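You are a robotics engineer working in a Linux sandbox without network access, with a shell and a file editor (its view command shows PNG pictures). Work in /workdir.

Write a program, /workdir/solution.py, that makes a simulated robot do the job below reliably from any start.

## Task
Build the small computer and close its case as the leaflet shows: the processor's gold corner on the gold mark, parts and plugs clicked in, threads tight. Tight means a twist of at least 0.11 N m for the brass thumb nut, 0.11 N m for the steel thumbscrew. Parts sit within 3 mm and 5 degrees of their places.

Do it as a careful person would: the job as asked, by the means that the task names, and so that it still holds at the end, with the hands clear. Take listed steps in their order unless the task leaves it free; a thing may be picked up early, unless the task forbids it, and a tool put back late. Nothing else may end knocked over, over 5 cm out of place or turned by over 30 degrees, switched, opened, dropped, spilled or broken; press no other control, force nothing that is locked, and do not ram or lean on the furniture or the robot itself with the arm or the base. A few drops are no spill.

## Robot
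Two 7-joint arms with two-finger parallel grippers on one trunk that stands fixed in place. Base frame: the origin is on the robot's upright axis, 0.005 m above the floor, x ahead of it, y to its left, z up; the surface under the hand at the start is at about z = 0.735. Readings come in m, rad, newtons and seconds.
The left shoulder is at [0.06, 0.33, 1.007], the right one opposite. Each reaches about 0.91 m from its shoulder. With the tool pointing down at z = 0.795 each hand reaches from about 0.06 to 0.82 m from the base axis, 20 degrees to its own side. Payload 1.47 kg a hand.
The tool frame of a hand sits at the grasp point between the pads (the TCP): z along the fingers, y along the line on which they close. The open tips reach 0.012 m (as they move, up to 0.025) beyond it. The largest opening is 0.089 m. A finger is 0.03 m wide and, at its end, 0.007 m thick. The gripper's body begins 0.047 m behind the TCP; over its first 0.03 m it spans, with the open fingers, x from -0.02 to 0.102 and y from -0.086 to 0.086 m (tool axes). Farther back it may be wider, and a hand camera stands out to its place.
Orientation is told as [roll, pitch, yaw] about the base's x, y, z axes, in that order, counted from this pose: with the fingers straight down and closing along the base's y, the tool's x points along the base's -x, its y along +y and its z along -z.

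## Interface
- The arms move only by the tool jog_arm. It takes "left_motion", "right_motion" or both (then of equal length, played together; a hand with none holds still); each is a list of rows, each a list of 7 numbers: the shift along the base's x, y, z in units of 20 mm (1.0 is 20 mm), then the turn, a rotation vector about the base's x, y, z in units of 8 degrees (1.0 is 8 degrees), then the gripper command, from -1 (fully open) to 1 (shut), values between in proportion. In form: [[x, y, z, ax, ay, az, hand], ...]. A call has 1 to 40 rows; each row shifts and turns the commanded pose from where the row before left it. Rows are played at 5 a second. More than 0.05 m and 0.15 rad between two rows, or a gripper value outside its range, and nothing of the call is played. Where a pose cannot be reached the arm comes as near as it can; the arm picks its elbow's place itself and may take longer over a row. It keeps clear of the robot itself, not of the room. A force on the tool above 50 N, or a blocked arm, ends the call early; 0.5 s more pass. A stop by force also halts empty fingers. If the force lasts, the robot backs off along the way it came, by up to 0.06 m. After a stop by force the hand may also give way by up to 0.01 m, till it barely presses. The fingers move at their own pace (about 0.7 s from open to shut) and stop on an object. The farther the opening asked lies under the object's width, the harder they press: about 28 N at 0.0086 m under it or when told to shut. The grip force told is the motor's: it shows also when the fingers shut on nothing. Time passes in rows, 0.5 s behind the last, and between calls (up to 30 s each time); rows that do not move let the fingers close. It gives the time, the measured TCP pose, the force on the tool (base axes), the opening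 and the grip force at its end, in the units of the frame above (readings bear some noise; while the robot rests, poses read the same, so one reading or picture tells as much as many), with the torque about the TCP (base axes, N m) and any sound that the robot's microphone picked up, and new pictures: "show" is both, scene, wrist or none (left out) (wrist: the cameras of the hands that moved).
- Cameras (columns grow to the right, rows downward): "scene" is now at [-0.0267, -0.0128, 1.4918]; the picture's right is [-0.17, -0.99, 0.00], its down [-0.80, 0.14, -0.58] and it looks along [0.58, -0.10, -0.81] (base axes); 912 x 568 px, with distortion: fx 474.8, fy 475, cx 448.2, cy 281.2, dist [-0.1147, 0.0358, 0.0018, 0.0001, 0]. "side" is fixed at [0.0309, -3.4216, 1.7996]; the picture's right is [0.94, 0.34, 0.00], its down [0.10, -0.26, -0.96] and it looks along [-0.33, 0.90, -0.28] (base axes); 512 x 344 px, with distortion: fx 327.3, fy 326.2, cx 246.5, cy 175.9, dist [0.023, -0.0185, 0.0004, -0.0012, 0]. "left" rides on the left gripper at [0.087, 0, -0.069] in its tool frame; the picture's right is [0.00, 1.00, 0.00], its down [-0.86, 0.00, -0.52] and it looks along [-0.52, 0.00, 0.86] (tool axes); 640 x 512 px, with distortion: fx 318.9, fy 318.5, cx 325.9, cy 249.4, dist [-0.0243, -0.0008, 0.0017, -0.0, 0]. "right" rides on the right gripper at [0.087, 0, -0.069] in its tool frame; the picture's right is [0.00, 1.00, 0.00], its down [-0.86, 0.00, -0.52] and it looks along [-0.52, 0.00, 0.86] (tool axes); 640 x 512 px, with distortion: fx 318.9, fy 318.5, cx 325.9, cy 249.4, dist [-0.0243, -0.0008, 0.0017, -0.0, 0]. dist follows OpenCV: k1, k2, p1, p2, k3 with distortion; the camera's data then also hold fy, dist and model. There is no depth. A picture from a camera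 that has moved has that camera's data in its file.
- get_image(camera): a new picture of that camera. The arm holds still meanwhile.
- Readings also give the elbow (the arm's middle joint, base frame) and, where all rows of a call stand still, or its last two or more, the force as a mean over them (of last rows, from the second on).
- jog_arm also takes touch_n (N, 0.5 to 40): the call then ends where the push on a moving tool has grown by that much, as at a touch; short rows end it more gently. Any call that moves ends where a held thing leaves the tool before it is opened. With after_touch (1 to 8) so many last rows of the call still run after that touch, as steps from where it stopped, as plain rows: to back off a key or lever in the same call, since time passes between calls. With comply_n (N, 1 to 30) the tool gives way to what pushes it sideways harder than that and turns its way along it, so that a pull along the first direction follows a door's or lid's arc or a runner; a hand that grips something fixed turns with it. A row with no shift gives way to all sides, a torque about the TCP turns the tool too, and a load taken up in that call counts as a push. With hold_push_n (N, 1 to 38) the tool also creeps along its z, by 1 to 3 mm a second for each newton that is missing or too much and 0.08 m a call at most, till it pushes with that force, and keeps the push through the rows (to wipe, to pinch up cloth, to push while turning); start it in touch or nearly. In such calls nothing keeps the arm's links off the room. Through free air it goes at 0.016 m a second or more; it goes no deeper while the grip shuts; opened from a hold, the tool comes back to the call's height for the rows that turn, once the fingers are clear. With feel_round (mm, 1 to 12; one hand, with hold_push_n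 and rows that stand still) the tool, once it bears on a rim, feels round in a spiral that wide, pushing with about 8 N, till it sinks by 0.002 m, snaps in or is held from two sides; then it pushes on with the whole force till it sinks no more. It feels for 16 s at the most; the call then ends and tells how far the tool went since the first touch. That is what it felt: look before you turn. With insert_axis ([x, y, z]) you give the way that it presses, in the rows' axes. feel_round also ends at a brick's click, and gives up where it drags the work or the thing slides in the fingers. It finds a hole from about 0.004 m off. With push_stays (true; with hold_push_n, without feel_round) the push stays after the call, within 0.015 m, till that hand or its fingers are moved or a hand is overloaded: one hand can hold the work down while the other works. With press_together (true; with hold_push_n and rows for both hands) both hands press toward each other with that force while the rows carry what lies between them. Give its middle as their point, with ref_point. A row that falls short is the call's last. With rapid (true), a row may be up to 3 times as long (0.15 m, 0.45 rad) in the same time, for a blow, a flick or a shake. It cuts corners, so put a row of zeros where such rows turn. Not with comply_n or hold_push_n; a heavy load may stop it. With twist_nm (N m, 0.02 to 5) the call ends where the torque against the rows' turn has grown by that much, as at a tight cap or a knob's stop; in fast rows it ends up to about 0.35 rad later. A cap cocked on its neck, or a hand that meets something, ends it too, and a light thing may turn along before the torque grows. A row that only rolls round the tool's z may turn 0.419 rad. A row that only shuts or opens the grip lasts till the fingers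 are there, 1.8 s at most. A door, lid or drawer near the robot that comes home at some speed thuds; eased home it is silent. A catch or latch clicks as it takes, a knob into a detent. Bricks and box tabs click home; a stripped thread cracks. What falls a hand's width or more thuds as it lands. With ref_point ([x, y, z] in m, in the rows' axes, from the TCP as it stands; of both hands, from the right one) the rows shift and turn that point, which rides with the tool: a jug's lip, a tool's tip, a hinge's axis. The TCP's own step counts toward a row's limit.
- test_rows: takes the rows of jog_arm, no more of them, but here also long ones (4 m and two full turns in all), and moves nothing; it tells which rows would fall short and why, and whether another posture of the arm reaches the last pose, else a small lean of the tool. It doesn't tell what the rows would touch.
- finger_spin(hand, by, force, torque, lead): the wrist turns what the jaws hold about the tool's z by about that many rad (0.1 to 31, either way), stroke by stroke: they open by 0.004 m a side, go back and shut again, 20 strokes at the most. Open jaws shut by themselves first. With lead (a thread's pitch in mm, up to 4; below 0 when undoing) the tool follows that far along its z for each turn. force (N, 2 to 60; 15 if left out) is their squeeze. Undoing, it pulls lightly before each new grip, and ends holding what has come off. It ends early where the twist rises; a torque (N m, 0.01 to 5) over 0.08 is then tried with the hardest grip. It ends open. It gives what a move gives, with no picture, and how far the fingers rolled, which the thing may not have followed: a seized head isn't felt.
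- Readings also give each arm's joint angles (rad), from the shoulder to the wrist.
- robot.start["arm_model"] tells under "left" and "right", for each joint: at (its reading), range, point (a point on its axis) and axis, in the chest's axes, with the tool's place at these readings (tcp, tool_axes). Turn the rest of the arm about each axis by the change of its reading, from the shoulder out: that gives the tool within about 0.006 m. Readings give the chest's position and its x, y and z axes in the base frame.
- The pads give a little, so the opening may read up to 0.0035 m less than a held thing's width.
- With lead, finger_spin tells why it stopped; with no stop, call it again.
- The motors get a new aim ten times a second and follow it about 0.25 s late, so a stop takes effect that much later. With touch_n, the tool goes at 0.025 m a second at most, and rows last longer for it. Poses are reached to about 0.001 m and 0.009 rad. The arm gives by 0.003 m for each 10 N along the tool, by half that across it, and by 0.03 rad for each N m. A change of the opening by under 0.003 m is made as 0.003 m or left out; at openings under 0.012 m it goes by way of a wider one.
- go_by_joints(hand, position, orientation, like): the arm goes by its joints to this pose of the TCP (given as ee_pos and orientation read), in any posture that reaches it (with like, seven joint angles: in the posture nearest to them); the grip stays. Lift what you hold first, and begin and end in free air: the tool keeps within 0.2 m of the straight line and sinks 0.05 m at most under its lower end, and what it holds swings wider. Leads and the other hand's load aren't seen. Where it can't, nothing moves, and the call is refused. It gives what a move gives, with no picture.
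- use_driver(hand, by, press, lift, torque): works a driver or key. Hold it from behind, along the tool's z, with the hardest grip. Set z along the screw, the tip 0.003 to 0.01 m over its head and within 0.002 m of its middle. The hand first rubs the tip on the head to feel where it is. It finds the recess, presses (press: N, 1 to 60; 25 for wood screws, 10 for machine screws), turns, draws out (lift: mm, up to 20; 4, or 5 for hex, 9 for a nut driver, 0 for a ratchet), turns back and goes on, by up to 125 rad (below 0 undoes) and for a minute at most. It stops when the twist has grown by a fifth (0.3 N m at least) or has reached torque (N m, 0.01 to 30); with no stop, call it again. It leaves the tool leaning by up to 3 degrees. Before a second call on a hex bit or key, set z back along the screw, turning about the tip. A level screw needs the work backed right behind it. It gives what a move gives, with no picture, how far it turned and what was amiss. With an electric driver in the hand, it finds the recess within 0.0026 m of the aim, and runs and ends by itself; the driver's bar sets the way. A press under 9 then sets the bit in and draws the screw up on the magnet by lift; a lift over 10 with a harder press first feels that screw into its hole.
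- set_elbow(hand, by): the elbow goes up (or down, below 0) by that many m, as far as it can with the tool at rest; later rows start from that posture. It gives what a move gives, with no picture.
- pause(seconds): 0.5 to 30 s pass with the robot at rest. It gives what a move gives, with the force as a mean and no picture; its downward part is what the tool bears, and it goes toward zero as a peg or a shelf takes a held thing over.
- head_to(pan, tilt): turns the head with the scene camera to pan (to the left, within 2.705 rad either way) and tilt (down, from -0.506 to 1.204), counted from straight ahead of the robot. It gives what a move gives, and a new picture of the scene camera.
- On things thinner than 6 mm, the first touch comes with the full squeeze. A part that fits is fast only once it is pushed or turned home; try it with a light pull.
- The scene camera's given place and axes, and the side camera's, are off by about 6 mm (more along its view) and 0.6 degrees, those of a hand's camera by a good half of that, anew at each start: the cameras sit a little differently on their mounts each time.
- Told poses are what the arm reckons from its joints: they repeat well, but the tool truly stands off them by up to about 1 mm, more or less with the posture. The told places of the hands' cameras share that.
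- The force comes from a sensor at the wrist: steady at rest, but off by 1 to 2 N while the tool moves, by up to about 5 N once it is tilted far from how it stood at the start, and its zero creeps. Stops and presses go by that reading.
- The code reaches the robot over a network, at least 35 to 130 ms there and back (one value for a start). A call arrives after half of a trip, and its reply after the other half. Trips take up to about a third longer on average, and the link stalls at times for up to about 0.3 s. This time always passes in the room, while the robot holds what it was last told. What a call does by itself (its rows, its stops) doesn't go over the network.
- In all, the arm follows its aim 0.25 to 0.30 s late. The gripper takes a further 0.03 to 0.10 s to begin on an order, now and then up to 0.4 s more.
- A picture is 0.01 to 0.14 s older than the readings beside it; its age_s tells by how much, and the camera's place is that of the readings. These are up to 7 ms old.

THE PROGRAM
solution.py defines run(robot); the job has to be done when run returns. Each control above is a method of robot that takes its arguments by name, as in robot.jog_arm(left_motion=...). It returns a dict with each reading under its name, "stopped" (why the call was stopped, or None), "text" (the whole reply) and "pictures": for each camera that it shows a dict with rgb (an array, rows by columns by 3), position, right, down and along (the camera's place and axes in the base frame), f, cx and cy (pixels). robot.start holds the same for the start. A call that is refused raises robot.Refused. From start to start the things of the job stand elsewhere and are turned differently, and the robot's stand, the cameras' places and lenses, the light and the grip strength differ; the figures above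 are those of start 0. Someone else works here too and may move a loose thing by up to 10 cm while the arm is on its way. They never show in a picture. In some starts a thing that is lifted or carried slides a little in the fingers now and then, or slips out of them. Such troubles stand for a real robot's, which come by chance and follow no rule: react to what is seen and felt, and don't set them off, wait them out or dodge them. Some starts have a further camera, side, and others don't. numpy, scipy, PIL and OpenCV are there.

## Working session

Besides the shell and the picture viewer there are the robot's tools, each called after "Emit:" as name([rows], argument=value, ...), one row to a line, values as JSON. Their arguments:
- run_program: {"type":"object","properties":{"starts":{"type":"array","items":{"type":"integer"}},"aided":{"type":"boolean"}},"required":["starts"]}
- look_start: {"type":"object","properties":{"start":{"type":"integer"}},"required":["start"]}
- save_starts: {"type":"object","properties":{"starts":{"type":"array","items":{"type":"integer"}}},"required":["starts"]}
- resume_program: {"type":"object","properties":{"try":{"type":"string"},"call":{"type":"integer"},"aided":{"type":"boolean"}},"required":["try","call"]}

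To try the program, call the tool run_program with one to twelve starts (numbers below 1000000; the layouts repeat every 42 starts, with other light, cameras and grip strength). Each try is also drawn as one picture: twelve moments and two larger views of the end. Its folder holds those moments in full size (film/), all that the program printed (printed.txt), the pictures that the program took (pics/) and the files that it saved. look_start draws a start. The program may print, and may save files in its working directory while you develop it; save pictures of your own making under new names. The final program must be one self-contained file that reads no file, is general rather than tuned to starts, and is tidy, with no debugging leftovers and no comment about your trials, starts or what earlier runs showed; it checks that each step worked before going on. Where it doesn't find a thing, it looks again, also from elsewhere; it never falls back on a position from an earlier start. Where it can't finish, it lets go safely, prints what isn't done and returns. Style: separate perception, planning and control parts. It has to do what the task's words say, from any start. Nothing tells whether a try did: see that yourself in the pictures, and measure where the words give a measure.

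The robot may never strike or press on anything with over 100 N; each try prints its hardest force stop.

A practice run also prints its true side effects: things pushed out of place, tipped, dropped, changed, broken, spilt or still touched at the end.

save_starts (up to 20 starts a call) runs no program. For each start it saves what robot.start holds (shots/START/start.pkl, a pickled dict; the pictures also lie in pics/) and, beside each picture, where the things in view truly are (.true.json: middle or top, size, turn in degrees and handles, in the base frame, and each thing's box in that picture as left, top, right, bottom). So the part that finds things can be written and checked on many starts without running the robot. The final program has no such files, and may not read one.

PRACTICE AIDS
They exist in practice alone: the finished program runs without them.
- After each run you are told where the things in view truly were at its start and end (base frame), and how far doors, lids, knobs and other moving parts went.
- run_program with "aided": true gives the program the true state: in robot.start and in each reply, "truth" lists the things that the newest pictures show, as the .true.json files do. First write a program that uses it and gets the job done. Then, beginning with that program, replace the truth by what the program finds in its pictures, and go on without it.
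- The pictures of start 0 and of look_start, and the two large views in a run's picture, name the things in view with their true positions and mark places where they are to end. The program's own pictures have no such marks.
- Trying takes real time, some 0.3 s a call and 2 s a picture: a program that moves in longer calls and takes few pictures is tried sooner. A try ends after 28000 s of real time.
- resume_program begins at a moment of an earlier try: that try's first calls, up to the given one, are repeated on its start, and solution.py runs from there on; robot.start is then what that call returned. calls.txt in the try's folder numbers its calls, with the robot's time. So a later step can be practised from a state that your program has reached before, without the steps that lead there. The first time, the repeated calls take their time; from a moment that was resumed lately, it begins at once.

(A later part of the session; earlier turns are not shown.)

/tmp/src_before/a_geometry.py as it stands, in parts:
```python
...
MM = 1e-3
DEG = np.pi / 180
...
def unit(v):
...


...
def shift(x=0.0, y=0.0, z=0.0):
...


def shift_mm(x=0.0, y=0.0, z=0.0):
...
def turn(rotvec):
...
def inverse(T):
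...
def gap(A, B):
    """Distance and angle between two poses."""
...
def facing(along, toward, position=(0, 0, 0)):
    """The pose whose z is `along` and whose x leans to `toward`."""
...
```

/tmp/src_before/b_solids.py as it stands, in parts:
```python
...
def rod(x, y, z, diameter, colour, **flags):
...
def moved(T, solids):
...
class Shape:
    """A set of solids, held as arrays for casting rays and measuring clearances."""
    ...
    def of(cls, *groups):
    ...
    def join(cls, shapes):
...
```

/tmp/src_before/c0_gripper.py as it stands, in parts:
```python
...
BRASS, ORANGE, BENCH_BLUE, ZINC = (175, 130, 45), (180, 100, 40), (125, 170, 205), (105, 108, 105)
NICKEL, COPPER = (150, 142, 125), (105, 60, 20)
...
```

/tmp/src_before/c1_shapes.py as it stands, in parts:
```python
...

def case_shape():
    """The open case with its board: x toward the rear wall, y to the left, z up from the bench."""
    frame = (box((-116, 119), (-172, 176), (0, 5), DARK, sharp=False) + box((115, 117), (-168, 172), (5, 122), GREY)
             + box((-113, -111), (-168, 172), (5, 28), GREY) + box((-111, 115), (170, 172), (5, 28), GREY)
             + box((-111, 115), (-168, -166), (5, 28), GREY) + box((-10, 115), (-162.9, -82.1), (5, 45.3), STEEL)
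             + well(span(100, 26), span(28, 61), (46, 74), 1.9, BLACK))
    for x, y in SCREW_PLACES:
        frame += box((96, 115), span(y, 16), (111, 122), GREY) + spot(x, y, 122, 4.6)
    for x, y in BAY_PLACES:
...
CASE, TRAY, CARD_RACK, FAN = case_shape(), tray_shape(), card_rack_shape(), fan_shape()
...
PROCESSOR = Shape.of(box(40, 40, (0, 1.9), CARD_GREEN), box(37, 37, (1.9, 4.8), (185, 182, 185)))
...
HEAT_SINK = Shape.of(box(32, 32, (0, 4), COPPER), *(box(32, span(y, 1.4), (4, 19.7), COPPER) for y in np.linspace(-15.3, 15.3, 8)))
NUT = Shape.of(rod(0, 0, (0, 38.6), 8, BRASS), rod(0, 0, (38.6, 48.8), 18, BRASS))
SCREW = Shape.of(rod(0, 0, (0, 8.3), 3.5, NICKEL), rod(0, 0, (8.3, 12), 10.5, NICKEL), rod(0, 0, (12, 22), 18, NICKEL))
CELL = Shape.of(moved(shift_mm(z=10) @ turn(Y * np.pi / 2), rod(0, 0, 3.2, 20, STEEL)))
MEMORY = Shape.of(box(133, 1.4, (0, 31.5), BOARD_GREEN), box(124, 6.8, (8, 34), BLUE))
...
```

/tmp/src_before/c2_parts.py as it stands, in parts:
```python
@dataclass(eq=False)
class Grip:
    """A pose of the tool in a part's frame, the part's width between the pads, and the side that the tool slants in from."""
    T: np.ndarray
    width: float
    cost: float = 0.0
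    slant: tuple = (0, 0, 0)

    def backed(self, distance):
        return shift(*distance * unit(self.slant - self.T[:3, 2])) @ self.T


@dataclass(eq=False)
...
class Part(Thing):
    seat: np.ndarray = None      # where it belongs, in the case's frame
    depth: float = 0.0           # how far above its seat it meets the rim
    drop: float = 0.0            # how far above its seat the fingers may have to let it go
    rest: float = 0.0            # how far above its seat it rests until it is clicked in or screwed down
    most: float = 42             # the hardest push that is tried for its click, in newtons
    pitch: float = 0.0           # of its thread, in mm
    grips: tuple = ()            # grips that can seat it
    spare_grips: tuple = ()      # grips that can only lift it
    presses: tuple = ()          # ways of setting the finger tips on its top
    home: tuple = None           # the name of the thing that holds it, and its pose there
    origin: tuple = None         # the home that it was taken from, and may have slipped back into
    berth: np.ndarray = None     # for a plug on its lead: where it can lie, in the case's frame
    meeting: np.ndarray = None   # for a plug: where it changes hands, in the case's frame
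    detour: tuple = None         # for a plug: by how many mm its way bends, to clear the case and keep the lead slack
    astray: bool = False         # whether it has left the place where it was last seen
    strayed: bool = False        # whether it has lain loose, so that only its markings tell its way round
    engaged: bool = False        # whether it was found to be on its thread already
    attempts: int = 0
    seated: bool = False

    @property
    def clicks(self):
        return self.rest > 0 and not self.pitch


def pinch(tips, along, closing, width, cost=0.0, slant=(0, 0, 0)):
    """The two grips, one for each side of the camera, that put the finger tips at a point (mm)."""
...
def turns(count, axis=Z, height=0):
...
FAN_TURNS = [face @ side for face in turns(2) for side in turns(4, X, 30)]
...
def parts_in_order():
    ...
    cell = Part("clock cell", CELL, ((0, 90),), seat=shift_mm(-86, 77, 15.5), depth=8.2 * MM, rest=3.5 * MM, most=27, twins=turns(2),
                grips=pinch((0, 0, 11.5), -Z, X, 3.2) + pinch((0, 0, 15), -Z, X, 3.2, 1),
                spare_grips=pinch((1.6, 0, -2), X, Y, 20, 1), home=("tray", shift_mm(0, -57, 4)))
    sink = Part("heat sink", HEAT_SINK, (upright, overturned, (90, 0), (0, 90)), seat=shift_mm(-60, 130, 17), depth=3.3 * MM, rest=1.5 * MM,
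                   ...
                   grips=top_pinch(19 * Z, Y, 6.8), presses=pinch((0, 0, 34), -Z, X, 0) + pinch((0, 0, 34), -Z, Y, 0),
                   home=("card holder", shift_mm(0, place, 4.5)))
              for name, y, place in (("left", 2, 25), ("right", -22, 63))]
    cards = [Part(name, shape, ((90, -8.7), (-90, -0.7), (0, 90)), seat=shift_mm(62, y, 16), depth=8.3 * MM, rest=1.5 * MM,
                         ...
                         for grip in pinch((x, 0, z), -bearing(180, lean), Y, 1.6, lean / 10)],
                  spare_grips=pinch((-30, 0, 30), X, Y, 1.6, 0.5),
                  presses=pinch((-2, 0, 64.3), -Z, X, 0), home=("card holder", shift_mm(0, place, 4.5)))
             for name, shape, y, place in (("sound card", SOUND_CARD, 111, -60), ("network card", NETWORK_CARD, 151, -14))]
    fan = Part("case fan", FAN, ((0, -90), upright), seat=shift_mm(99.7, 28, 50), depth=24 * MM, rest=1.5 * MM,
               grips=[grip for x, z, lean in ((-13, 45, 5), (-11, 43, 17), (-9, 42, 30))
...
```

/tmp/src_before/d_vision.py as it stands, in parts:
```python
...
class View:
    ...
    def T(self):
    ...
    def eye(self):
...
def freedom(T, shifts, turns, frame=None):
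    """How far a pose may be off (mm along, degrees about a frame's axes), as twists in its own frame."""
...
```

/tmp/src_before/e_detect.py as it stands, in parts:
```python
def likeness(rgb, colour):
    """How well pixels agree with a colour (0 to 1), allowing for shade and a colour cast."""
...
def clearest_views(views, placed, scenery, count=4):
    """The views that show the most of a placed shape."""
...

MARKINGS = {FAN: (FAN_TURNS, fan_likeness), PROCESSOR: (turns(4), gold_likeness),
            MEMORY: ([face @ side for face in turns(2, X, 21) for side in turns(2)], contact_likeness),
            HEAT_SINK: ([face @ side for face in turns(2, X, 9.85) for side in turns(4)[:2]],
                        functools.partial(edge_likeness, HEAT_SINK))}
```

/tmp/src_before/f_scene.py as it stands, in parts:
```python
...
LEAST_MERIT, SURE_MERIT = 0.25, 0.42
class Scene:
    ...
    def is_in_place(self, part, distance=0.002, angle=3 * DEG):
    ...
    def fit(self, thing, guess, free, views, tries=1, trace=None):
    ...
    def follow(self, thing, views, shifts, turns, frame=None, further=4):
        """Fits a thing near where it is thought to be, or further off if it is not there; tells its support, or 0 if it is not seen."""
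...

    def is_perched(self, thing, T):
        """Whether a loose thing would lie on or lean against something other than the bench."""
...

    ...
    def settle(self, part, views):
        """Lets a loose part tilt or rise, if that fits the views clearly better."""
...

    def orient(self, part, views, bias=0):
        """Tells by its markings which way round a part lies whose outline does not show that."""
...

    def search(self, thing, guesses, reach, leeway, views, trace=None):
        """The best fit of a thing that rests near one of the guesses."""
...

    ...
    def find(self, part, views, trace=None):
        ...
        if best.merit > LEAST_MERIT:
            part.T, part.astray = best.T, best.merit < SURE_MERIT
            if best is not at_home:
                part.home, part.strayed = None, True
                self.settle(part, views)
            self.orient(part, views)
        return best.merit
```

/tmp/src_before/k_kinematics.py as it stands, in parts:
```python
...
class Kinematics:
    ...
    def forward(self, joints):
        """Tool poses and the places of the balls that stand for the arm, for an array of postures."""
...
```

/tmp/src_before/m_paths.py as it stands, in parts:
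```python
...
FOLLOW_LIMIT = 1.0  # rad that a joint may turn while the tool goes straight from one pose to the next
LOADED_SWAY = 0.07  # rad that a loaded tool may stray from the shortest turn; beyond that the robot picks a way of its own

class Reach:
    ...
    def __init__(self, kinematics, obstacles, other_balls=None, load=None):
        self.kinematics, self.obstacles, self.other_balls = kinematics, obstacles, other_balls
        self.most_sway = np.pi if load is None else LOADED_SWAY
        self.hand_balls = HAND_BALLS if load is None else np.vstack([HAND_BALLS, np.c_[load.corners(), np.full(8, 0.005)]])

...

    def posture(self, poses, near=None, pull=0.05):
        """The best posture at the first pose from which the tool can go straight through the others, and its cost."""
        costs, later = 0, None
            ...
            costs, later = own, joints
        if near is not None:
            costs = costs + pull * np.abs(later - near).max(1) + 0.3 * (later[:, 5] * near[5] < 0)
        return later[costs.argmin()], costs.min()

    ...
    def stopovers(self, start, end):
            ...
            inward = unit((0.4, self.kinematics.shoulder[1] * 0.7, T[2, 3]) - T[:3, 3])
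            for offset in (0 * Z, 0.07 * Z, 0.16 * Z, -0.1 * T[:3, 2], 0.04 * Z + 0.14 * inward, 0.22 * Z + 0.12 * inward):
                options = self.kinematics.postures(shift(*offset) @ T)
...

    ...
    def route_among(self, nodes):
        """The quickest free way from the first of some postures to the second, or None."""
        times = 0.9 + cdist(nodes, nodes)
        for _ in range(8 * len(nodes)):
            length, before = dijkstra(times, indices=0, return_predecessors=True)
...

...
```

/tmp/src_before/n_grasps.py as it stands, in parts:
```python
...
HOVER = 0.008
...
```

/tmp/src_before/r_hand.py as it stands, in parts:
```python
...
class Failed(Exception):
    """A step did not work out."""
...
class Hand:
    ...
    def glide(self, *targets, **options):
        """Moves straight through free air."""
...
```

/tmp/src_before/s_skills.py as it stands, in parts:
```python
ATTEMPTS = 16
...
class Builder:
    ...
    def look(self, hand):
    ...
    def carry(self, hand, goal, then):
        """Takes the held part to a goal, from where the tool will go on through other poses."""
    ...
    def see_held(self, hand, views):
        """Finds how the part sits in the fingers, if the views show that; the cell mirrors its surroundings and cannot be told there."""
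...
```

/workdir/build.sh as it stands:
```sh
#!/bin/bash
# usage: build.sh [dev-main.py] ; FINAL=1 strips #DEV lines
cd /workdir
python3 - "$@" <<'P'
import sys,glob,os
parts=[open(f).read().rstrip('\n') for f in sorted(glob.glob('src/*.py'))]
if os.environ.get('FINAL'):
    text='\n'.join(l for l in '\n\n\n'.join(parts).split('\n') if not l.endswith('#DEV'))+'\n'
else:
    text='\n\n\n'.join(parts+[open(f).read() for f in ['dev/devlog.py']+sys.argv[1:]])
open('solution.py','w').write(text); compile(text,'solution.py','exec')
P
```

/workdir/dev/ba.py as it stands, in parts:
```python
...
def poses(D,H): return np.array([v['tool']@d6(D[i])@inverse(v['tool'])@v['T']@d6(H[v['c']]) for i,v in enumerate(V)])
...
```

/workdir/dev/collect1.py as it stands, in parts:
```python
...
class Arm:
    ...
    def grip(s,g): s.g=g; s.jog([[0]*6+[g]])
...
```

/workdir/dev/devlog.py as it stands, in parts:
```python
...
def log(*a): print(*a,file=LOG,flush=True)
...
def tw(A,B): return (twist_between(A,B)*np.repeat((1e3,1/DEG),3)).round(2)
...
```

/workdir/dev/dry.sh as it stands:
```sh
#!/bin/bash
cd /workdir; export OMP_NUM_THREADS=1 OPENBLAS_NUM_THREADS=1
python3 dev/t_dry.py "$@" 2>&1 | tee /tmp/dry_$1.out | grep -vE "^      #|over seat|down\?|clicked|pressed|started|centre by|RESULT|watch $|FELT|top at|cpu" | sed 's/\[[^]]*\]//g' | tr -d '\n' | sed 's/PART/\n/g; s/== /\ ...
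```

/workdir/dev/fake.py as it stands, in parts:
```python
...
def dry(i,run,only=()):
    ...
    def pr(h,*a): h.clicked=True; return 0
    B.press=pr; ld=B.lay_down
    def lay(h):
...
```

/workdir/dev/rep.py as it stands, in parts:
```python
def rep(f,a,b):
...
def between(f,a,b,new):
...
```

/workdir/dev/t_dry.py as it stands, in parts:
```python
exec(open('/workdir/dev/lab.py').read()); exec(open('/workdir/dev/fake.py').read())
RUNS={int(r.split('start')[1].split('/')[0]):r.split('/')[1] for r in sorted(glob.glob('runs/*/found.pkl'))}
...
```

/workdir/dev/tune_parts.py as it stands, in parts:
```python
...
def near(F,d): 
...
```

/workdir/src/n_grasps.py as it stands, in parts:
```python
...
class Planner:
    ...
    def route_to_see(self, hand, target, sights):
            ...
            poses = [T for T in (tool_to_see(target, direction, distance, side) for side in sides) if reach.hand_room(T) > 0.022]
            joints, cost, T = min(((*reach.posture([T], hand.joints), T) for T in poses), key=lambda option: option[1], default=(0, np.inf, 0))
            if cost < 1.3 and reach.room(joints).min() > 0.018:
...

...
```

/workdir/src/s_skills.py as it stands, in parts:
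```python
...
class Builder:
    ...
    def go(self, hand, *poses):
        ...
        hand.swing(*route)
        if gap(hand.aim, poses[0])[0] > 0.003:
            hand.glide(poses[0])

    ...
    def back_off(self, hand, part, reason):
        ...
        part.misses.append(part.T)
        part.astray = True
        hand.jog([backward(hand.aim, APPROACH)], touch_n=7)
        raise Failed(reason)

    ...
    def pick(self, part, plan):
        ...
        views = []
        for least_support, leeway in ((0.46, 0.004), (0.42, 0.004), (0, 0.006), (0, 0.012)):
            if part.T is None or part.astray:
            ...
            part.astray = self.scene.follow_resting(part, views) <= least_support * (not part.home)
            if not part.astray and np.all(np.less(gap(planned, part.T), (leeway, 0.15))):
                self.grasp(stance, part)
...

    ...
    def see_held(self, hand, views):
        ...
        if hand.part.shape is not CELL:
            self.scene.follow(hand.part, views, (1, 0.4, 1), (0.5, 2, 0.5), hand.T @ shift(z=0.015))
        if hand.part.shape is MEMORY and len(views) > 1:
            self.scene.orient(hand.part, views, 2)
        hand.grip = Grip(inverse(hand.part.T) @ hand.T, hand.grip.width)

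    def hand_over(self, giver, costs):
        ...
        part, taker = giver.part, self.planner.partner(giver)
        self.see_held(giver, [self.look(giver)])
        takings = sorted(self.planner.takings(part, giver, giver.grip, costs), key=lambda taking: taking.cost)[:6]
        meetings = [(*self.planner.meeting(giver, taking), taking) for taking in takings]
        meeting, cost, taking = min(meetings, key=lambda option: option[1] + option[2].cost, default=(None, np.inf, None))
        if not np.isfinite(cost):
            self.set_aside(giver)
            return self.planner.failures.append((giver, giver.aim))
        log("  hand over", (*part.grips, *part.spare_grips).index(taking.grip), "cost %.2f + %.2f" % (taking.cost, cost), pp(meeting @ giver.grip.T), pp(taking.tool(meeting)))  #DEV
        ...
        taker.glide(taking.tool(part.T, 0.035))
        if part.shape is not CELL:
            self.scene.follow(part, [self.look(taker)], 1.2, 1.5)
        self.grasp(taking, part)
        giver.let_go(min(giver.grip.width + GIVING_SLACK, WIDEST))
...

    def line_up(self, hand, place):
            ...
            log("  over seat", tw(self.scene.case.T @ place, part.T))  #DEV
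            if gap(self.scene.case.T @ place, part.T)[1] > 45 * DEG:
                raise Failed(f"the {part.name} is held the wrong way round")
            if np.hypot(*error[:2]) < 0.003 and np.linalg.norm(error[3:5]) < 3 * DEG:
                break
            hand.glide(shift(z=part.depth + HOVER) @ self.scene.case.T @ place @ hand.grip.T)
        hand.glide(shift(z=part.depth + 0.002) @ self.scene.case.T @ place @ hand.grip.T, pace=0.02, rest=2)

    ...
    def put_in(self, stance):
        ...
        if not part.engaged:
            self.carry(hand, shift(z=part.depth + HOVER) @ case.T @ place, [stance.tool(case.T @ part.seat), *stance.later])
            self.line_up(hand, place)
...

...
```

```bash
cd /workdir; cat > /tmp/e.py <<'E'
exec(open('/workdir/dev/rep.py').read())
# shapes
rep('src/c1_shapes.py','''NUT = Shape.of(rod(0, 0, (0, 38.6), 8, BRASS), rod(0, 0, (38.6, 48.8), 18, BRASS))
SCREW = Shape.of(rod(0, 0, (0, 8.3), 3.5, NICKEL), rod(0, 0, (8.3, 12), 10.5, NICKEL), rod(0, 0, (12, 22), 18, NICKEL))
''','''NUT = Shape.of(rod(0, 0, (0, 38.6), 8, BRASS), thumb_head(38.6, 48, 48.8, BRASS))
SCREW = Shape.of(rod(0, 0, (0, 8.3), 3.5, NICKEL), rod(0, 0, (8.3, 12), 10.5, NICKEL), thumb_head(12, 21.5, 22, NICKEL))
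''')
rep('src/c1_shapes.py','''def case_shape():''','''def thumb_head(bottom, shoulder, top, colour):
    """The round head of a nut or screw, which is chamfered above its shoulder."""
    return rod(0, 0, (bottom, shoulder), 18, colour) + rod(0, 0, (shoulder, top), 16.4, colour, hard=False)


def case_shape():''')
# parts
rep('src/c2_parts.py','''    strayed: bool = False        # whether it has lain loose, so that only its markings tell its way round
''','''    evidence: tuple = 0          # how much speaks for each of the ways round that only its markings tell apart
''')
rep('src/c2_parts.py','''    drop: float = 0.0   ''','''    standoff: float = 0.0        # how far in front of its seat it is brought down, to keep off the rear wall
    drop: float = 0.0   ''')
rep('src/c2_parts.py','''                   home=("card holder", shift_mm(0, place, 4.5)))
              for name, y, place in (("left"''','''                   home=("card holder", shift_mm(0, place, 4.5)), evidence=(30, 0, 0, 0))
              for name, y, place in (("left"''')
rep('src/c2_parts.py','''                  spare_grips=pinch((-30, 0, 30), X, Y, 1.6, 0.5),''','''                  spare_grips=pinch((-30, 0, 30), X, Y, 1.6, 0.5), standoff=10 * MM,''')
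rep('src/c2_parts.py','''seat=shift_mm(99.7, 28, 50), depth=24 * MM, rest=1.5 * MM,''','''seat=shift_mm(99.7, 28, 50), depth=24 * MM, rest=1.5 * MM, standoff=8 * MM,''')
# markings
rep('src/e_detect.py','''MARKINGS = {FAN: (FAN_TURNS, fan_likeness), PROCESSOR: (turns(4), gold_likeness),
            MEMORY: ([face @ side for face in turns(2, X, 21) for side in turns(2)], contact_likeness),
            HEAT_SINK: ([face @ side for face in turns(2, X, 9.85) for side in turns(4)[:2]],
                        functools.partial(edge_likeness, HEAT_SINK))}''','''@dataclass
class Markings:
    """The ways round that a part's outline does not tell apart, how a view is scored for each, and what a missing click counts."""
    ways: list
    likeness: Callable
    doubt: float = 0.0


MARKINGS = {FAN: Markings(FAN_TURNS, fan_likeness, 0.2), PROCESSOR: Markings(turns(4), gold_likeness),
            MEMORY: Markings([face @ side for face in turns(2, X, 21) for side in turns(2)], contact_likeness, 5),
            HEAT_SINK: Markings([face @ side for face in turns(2, X, 9.85) for side in turns(4)[:2]],
                                functools.partial(edge_likeness, HEAT_SINK))}''')
between('src/f_scene.py','    def orient(self','    def search(self','''    def orient(self, part, views, doubted=False):
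        """Adds what the views show of a part's markings to the evidence on its way round, and takes the likeliest way."""
        if part.shape in MARKINGS:
            markings, scenery = MARKINGS[part.shape], self.scenery(part)
            views = clearest_views(views, part.placed, scenery, 12 if part.shape is FAN else 4)
            scores = [sum(markings.likeness(part.T @ way, view, scenery) for view in views) for way in markings.ways]
            part.evidence = np.add(part.evidence, scores) - doubted * markings.doubt * np.eye(len(scores))[0]
            log("    orient", part.name, np.array(scores), part.evidence)  #DEV
            best = markings.ways[part.evidence.argmax()]
            part.home, part.origin = (place and (place[0], place[1] @ best) for place in (part.home, part.origin))
            self.relocate(part, part.T @ best)

    @staticmethod
    def relocate(part, T):
        """Gives a part a pose that may count its ways round otherwise. The evidence on them holds on if it has hardly moved."""
        kept = 0
        if part.shape in MARKINGS and part.T is not None:
            ways = MARKINGS[part.shape].ways
            gaps = np.array([[gap(T @ new, part.T @ old) for old in ways] for new in ways])
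            order = gaps[..., 1].argmin(1)
            kept = np.broadcast_to(part.evidence, len(ways))[order] * np.all(gaps[0, order[0]] < (0.015, 0.4))
        part.T, part.evidence = T, kept

''')
rep('src/f_scene.py','''            part.T, part.astray = best.T, best.merit < SURE_MERIT
            if best is not at_home:
                part.home, part.strayed = None, True
                self.settle(part, views)
            self.orient(part, views)''','''            if best is at_home:
                part.T = best.T
            else:
                self.relocate(part, best.T)
                part.home = None
                self.settle(part, views)
            part.astray = best.merit < SURE_MERIT
            self.orient(part, views)''')
rep('src/f_scene.py','''    def is_perched(self''','''    def follow_held(self, part, views, pads):
        """Fits a part between the pads of a hand. If two views do not show it there, it may have swung far round between them."""
        support = self.follow(part, views, (1, 0.4, 1), (0.5, 2, 0.5), pads)
        if support < 0.3 and len(views) > 1:
            swung = (pads @ turn(Y * angle * DEG) @ inverse(pads) @ part.T for angle in (-50, -30, -10, 10, 30, 50))
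            best = max((self.fit(part, T, freedom(T, (3, 0.5, 3), (0.5, 6, 0.5), pads), views, 3) for T in swung), key=lambda fit: fit.support)
            log("    swung %.2f" % best.support, tw(pads, best.T @ inverse(part.T) @ pads))  #DEV
            if best.support > 0.42:
                part.T = best.T

    def is_perched(self''')
# skills
between('src/s_skills.py','''            self.scene.follow(hand.part, views, (1, 0.4, 1)''','        hand.grip = Grip(inverse(hand.part.T) @ hand.T, hand.grip.width)','''            self.scene.follow_held(hand.part, views, hand.T @ shift(z=0.015))
        self.scene.orient(hand.part, views)
''')
rep('src/s_skills.py','''        if part.shape is not CELL:
            self.scene.follow(part, [self.look(taker)], 1.2, 1.5)
''','''        self.see_held(giver, [self.look(giver)])
        if part.shape is not CELL:
            view = self.look(taker)
            self.scene.follow(part, [view], (1.2, 1.2, 0.5), 0.7, facing(unit(part.centre - view.eye), Z, part.centre), (3, 3, 2, 1, 1, 1))
        if gap(meeting, part.T)[1] > 20 * DEG:
            raise Failed(f"the {part.name} is held otherwise than it seemed")
''')
rep('src/s_skills.py','''            if gap(self.scene.case.T @ place, part.T)[1] > 45 * DEG:
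                raise Failed(f"the {part.name} is held the wrong way round")''','''            if gap(self.scene.case.T @ place, part.T)[1] > 15 * DEG:
                raise Failed(f"the {part.name} is held otherwise than it seemed")''')
rep('src/s_skills.py','''            hand.glide(shift(z=part.depth + HOVER) @ self.scene.case.T @ place @ hand.grip.T)
        hand.glide(''','''            hand.glide(shift(z=part.depth + HOVER) @ self.scene.case.T @ place @ hand.grip.T, touch_n=9)
        hand.glide(''')
rep('src/s_skills.py','''self.carry(hand, shift(z=part.depth + HOVER) @ case.T @ place, [''','''self.carry(hand, case.T @ shift(-part.standoff, 0, part.depth + HOVER) @ place, [''')
rep('src/s_skills.py','''        if gap(hand.aim, poses[0])[0] > 0.003:
            hand.glide(poses[0])''','''        if gap(hand.aim, poses[0])[0] > 0.003:
            hand.glide(poses[0], **({"touch_n": 8} if hand.part else {}))''')
rep('src/s_skills.py','((0.46, 0.004), (0.42, 0.004),','((0.44, 0.004), (0.4, 0.004),')
rep('src/s_skills.py','''            if not part.astray and np.all(np.less(gap(planned''','''            if not part.astray:
                self.scene.orient(part, views)
            if not part.astray and np.all(np.less(gap(planned''')
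rep('src/s_skills.py','''            part.astray = True
            raise Failed(f"the {part.name} is not fast in its seat")''','''            part.astray = True
            self.scene.orient(part, [], doubted=self.scene.is_in_place(part, 0.005))
            raise Failed(f"the {part.name} is not fast in its seat")''')
# paths
rep('src/m_paths.py','''    def posture(self, poses, near=None, pull=0.05):
        """The best posture at the first pose from which the tool can go straight through the others, and its cost."""''','''    def posture(self, poses, near=None, pull=0.05, backhand=BACKHAND_COST):
        """The best posture at the first pose from which the tool can go straight through the others, and its cost."""''')
rep('src/m_paths.py','''        if near is not None:
            costs = costs + pull * np.abs(later - near).max(1) + 0.3 * (later[:, 5] * near[5] < 0)''','''        costs = costs + backhand * (later[:, 5] < 0)
        if near is not None:
            costs += pull * np.abs(later - near).max(1) + (0.3 + 2 * self.loaded) * (later[:, 5] * near[5] < 0)''')
rep('src/m_paths.py','''        self.most_sway = np.pi if load is None else LOADED_SWAY
''','''        self.loaded = load is not None
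        self.most_sway = LOADED_SWAY if self.loaded else np.pi
''')
rep('src/m_paths.py','''LOADED_SWAY = 0.07''','''BACKHAND_COST = 1.3  # of working with the wrist bent backward: the way there and back is a wide, high swing
LOADED_SWAY = 0.07''')
rep('src/m_paths.py','''        """The quickest free way from the first of some postures to the second, or None."""
        times = 0.9 + cdist(nodes, nodes)
''','''        """The quickest free way from the first of some postures to the second, or None. A load is kept low."""
        heights = self.kinematics.forward(nodes)[0][:, 2, 3]
        times = 0.9 + cdist(nodes, nodes) + 300 * self.loaded * np.maximum(heights - heights[:2].max(), 0) ** 2
''')
rep('src/m_paths.py','''(0 * Z, 0.07 * Z, 0.16 * Z, -0.1 * T[:3, 2], 0.04 * Z + 0.14 * inward, 0.22 * Z + 0.12 * inward):''','''(*np.outer((0, 0.04, 0.08, 0.16), Z), -0.1 * T[:3, 2], 0.04 * Z + 0.14 * inward, 0.22 * Z + 0.12 * inward):''')
rep('src/n_grasps.py','reach.posture([T], hand.joints), T)','reach.posture([T], hand.joints, backhand=0), T)')
rep('dev/fake.py','B.press=pr;','B.press=pr; B.start_thread=lambda h:None;')
E
python3 /tmp/e.py; sed -n 1,22p src/a_geometry.py; grep -n "strayed" src/*.py dev/*.py | head
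```

```text
import collections
import functools
import itertools
import warnings
from dataclasses import dataclass

import cv2
import numpy as np
from scipy import ndimage
from scipy.optimize import least_squares
from scipy.sparse.csgraph import dijkstra
from scipy.spatial.distance import cdist
from scipy.spatial.transform import Rotation

MM = 1e-3
DEG = np.pi / 180
X, Y, Z = np.eye(3)


# ======================================================================================
# Geometry: poses are 4 x 4 matrices, lengths are in metres
# ======================================================================================
```

```bash
cd /workdir; sed -i 's/^from dataclasses import dataclass/from collections.abc import Callable\nfrom dataclasses import dataclass/' src/a_geometry.py; (time dev/dry.sh 66 69 > /tmp/after_a.txt; cp /tmp/dry_66.out /tmp/after_66.out) 2>&1 | grep real & (dev/dry.sh 84 87 > /tmp/after_b.txt; cp /tmp/dry_84.out /tmp/after_84.out); wait; python3 dev/carries2.py '/tmp/after_*.out' 1050 | cut -c1-170; grep -c FAILED /tmp/after_*.out; grep -c "hand over" /tmp/after_*.out; grep -h -A8 Traceback /tmp/after_*.out | head -30
```

```text
real	3m34.378s
 rear disk R @586 z [1000, 1045, 1075, 1021, 984, 962, 953] 1.0 1.1 0.7 0.9 -0.4 1.0 2.6 -> 0.6 0.3 0.1 1.7 -0.4 1.3 -1.0
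 middle disk L @626 z [992, 1042, 1144, 1240, 1280, 1248, 1166, 1072, 1003, 963] -1.9 -0.4 1.1 2.5 -2.7 -1.0 -2.4 -> 0.8 0.5 -0.0 1.4 0.0 1.3 2.6
 heat sink R @1296 z [944, 1016, 1078, 950, 858] 1.0 0.7 0.2 1.4 -0.1 1.0 2.6 -> 0.9 0.6 0.1 1.6 -0.0 1.0 -0.7
 rear disk L @1614 z [984, 1043, 1061, 1032, 965] -0.5 -0.4 -0.1 2.6 -0.0 0.9 -2.3 -> 0.9 0.4 -0.1 1.5 0.1 1.2 2.4
87 [ 952.3   980.7  1006.6  1026.76 1280.1 ] 0.16091954022988506
/tmp/after_66.out:0
/tmp/after_84.out:5
/tmp/after_66.out:16
/tmp/after_84.out:15
FAILED Traceback (most recent call last):
  File "/workdir/src/t_job.py", line 8, in persist
    return skill(*arguments)
  File "/workdir/src/s_skills.py", line 627, in install
    self.bring_in(part)
    ~~~~~~~~~~~~~^^^^^^
  File "/workdir/src/s_skills.py", line 613, in bring_in
    self.make_room(part)
    ~~~~~~~~~~~~~~^^^^^^
--
FAILED Traceback (most recent call last):
  File "/workdir/src/t_job.py", line 8, in persist
    return skill(*arguments)
  File "/workdir/src/s_skills.py", line 627, in install
    self.bring_in(part)
    ~~~~~~~~~~~~~^^^^^^
  File "/workdir/src/s_skills.py", line 613, in bring_in
    self.make_room(part)
    ~~~~~~~~~~~~~~^^^^^^
--
FAILED Traceback (most recent call last):
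  File "/workdir/src/t_job.py", line 8, in persist
    return skill(*arguments)
  File "/workdir/src/s_skills.py", line 627, in install
    self.bring_in(part)
    ~~~~~~~~~~~~~^^^^^^
  File "/workdir/src/s_skills.py", line 613, in bring_in
    self.make_room(part)
    ~~~~~~~~~~~~~~^^^^^^
--
```

```bash
cd /workdir; grep -h -m1 -A40 Traceback /tmp/after_84.out | grep -v "~~\|\^^" | cut -c1-200| sed -n 6,30p; for f in /tmp/before_66.out /tmp/after_66.out /tmp/before_84.out /tmp/after_84.out; do grep -E "^==|^PART|hand over" $f | sed 's/ *hand over.*/+/' | tr -d '\n' | sed 's/PART/\n/g; s/==/\n==/g' | grep "==\|+" | tr -d '\n' | sed 's/thumb//g' | cut -c1-420; echo; done
```

```text
  File "/workdir/src/s_skills.py", line 613, in bring_in
    self.make_room(part)
  File "/workdir/src/s_skills.py", line 376, in make_room
    self.locate(part)
  File "/workdir/src/s_skills.py", line 350, in locate
    if self.scene.is_behind_case(part) and not (self.case_drawn or hood.seated):
  File "/workdir/src/f_scene.py", line 33, in is_behind_case
    x, y, _ = apply(inverse(self.case.T) @ part.T, part.middle)
ValueError: matmul: Input operand 1 does not have enough dimensions (has 0, gufunc core with signature (n?,k),(k,m?)->(n?,m?) requires 1)
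      #169 t=350.7 R go_  p [ 400. -430. 1130.] err [0. 0. 0.] F [0. 0. 0.] w 8.0   q [-0.22 -0.39 -0.05  1.96 -0.02  1.57 -0.27]
      #170 t=353.2 L go_  p [ 427.3  368.4 1136.9] err [0. 0. 0.] F [0. 0. 0.] w 18.0   q [-0.13 -0.67 -0.01  2.28  0.05  1.14 -0.14]
      #171 t=355.7 L go_  p [ 728.4  294.9 1137. ] err [0. 0. 0.] F [0. 0. 0.] w 18.0   q [ 0.07  0.39 -0.02  1.19 -0.02  1.16  0.06]
      #172 t=358.2 L go_  p [ 603.5   -8.4 1109.7] err [0. 0. 0.] F [0. 0. 0.] w 18.0   q [ 0.72  0.17 -0.06  1.66 -0.52  0.83  0.92]
      #173 t=360.7 L go_  p [ 356.1   77.  1137. ] err [0. 0. 0.] F [0. 0. 0.] w 18.0   q [ 0.83 -0.51  0.03  2.14 -0.3   1.26  0.92]
      #174 t=363.2 L go_  p [ 400.  340. 1130.] err [0. 0. 0.] F [0. 0. 0.] w 18.0   q [-0.   -0.44 -0.02  2.   -0.01  1.58 -0.02]
      #175 t=365.7 R go_  p [ 232.8 -428.2 1137.3] err [0. 0. 0.] F [0. 0. 0.] w 8.0   q [-0.29 -1.25 -0.19  2.46 -0.04  1.54 -0.39]
      #176 t=368.2 R go_  p [ 533.9 -501.7 1137.3] err [0. 0. 0.] F [0. 0. 0.] w 8.0   q [-0.43 -0.2   0.02  1.9   0.18  1.08 -0.47]
      #177 t=370.7 R go_  p [ 644.2 -261.  1137.2] err [0. 0. 0.] F [0. 0. 0.] w 8.0   q [ 0.32  0.07 -0.19  1.61 -0.04  1.06  0.14]
      #178 t=373.2 R go_  p [ 294.4 -175.6 1137.2] err [0. 0. 0.] F [0. 0. 0.] w 8.0   q [ 0.84 -0.91 -0.01  2.37 -0.3   1.41  0.84]
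      #179 t=375.7 R go_  p [ 429.9 -633.   905.6] err [0. 0. 0.] F [0. 0. 0.] w 8.0   q [-0.78  0.41 -0.1   1.69  0.4   1.49  0.59]
      #180 t=378.2 R go_  p [ 556.  -667.2  862.2] err [0. 0. 0.] F [0. 0. 0.] w 8.0   q [-1.02  0.88  0.15  1.28  0.79  1.52 -0.92]
      #181 t=380.7 R go_  p [ 400. -430. 1130.] err [0. 0. 0.] F [0. 0. 0.] w 8.0   q [-0.22 -0.39 -0.05  1.96 -0.02  1.57 -0.27]
      #182 t=383.2 L go_  p [ 427.3  368.4 1016.9] err [0. 0. 0.] F [0. 0. 0.] w 18.0   q [-0.15 -0.68  0.02  2.63  0.09  0.8  -0.18]
      #183 t=385.7 L go_  p [ 728.4  294.9 1016.9] err [0. 0. 0.] F [0. 0. 0.] w 18.0   q [ 0.1   0.37 -0.05  1.56 -0.01  0.81  0.06]
      #184 t=388.2 L go_  p [ 705.8   -8.4 1017.1] err [0. 0. 0.] F [0. 0. 0.] w 18.0   q [ 0.59  0.67 -0.08  1.08 -0.18  1.05  0.59]
== start 66 rear  nut++ front  nut++ case fan+ data plug+ power plug+ left screw+++ right screw+++== start 69 rear  nut++ front  nut+++ heat sink+ case fan+ data plug+ power plug+ left screw+++ right screw+++== start 72 rear  nut+++ front  nut++ heat sink+ case fan+ data plug+ power plug+ left screw+++ right screw+++

== start 66 rear  nut+ front  nut+ case fan+ data plug+ power plug+ left screw+ right screw+== start 69 rear  nut+ front  nut++ heat sink+ case fan+ data plug+ power plug+ left screw+ right screw+

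== start 84 rear  nut+ case fan+ data plug+ power plug+ left screw+++ right screw+++== start 87 rear  nut+++ front  nut++ case fan+ data plug+ power plug+ left screw+++ right screw++++== start 73 rear  nut++ front  nut++ case fan+ data plug+ power plug+ left screw+++ right screw+++

== start 84 rear  nut+ case fan+ data plug+ power plug+ left screw+ right screw+== start 87 rear  nut++ front  nut+ case fan+ data plug+ power plug+ left screw+ right screw++
```

```bash
cd /workdir; python3 - <<'E'
s=open('dev/exp.py').read().split('\n')
s[0]="ONLY={67:'card fan',72:'card fan',70:'memory!',73:'fan hood thumbscrew',85:'hood thumbscrew',86:'hood thumbscrew',84:'proc! sink!',71:'right_memory! fan!',87:'proc cooler thumb_nut'}; ATTEMPTS=8; SKIP=True; SEED=2"
open('dev/exp.py','w').write('\n'.join(s))
E
./build.sh dev/exp.py && echo ok
```

```text
ok
```

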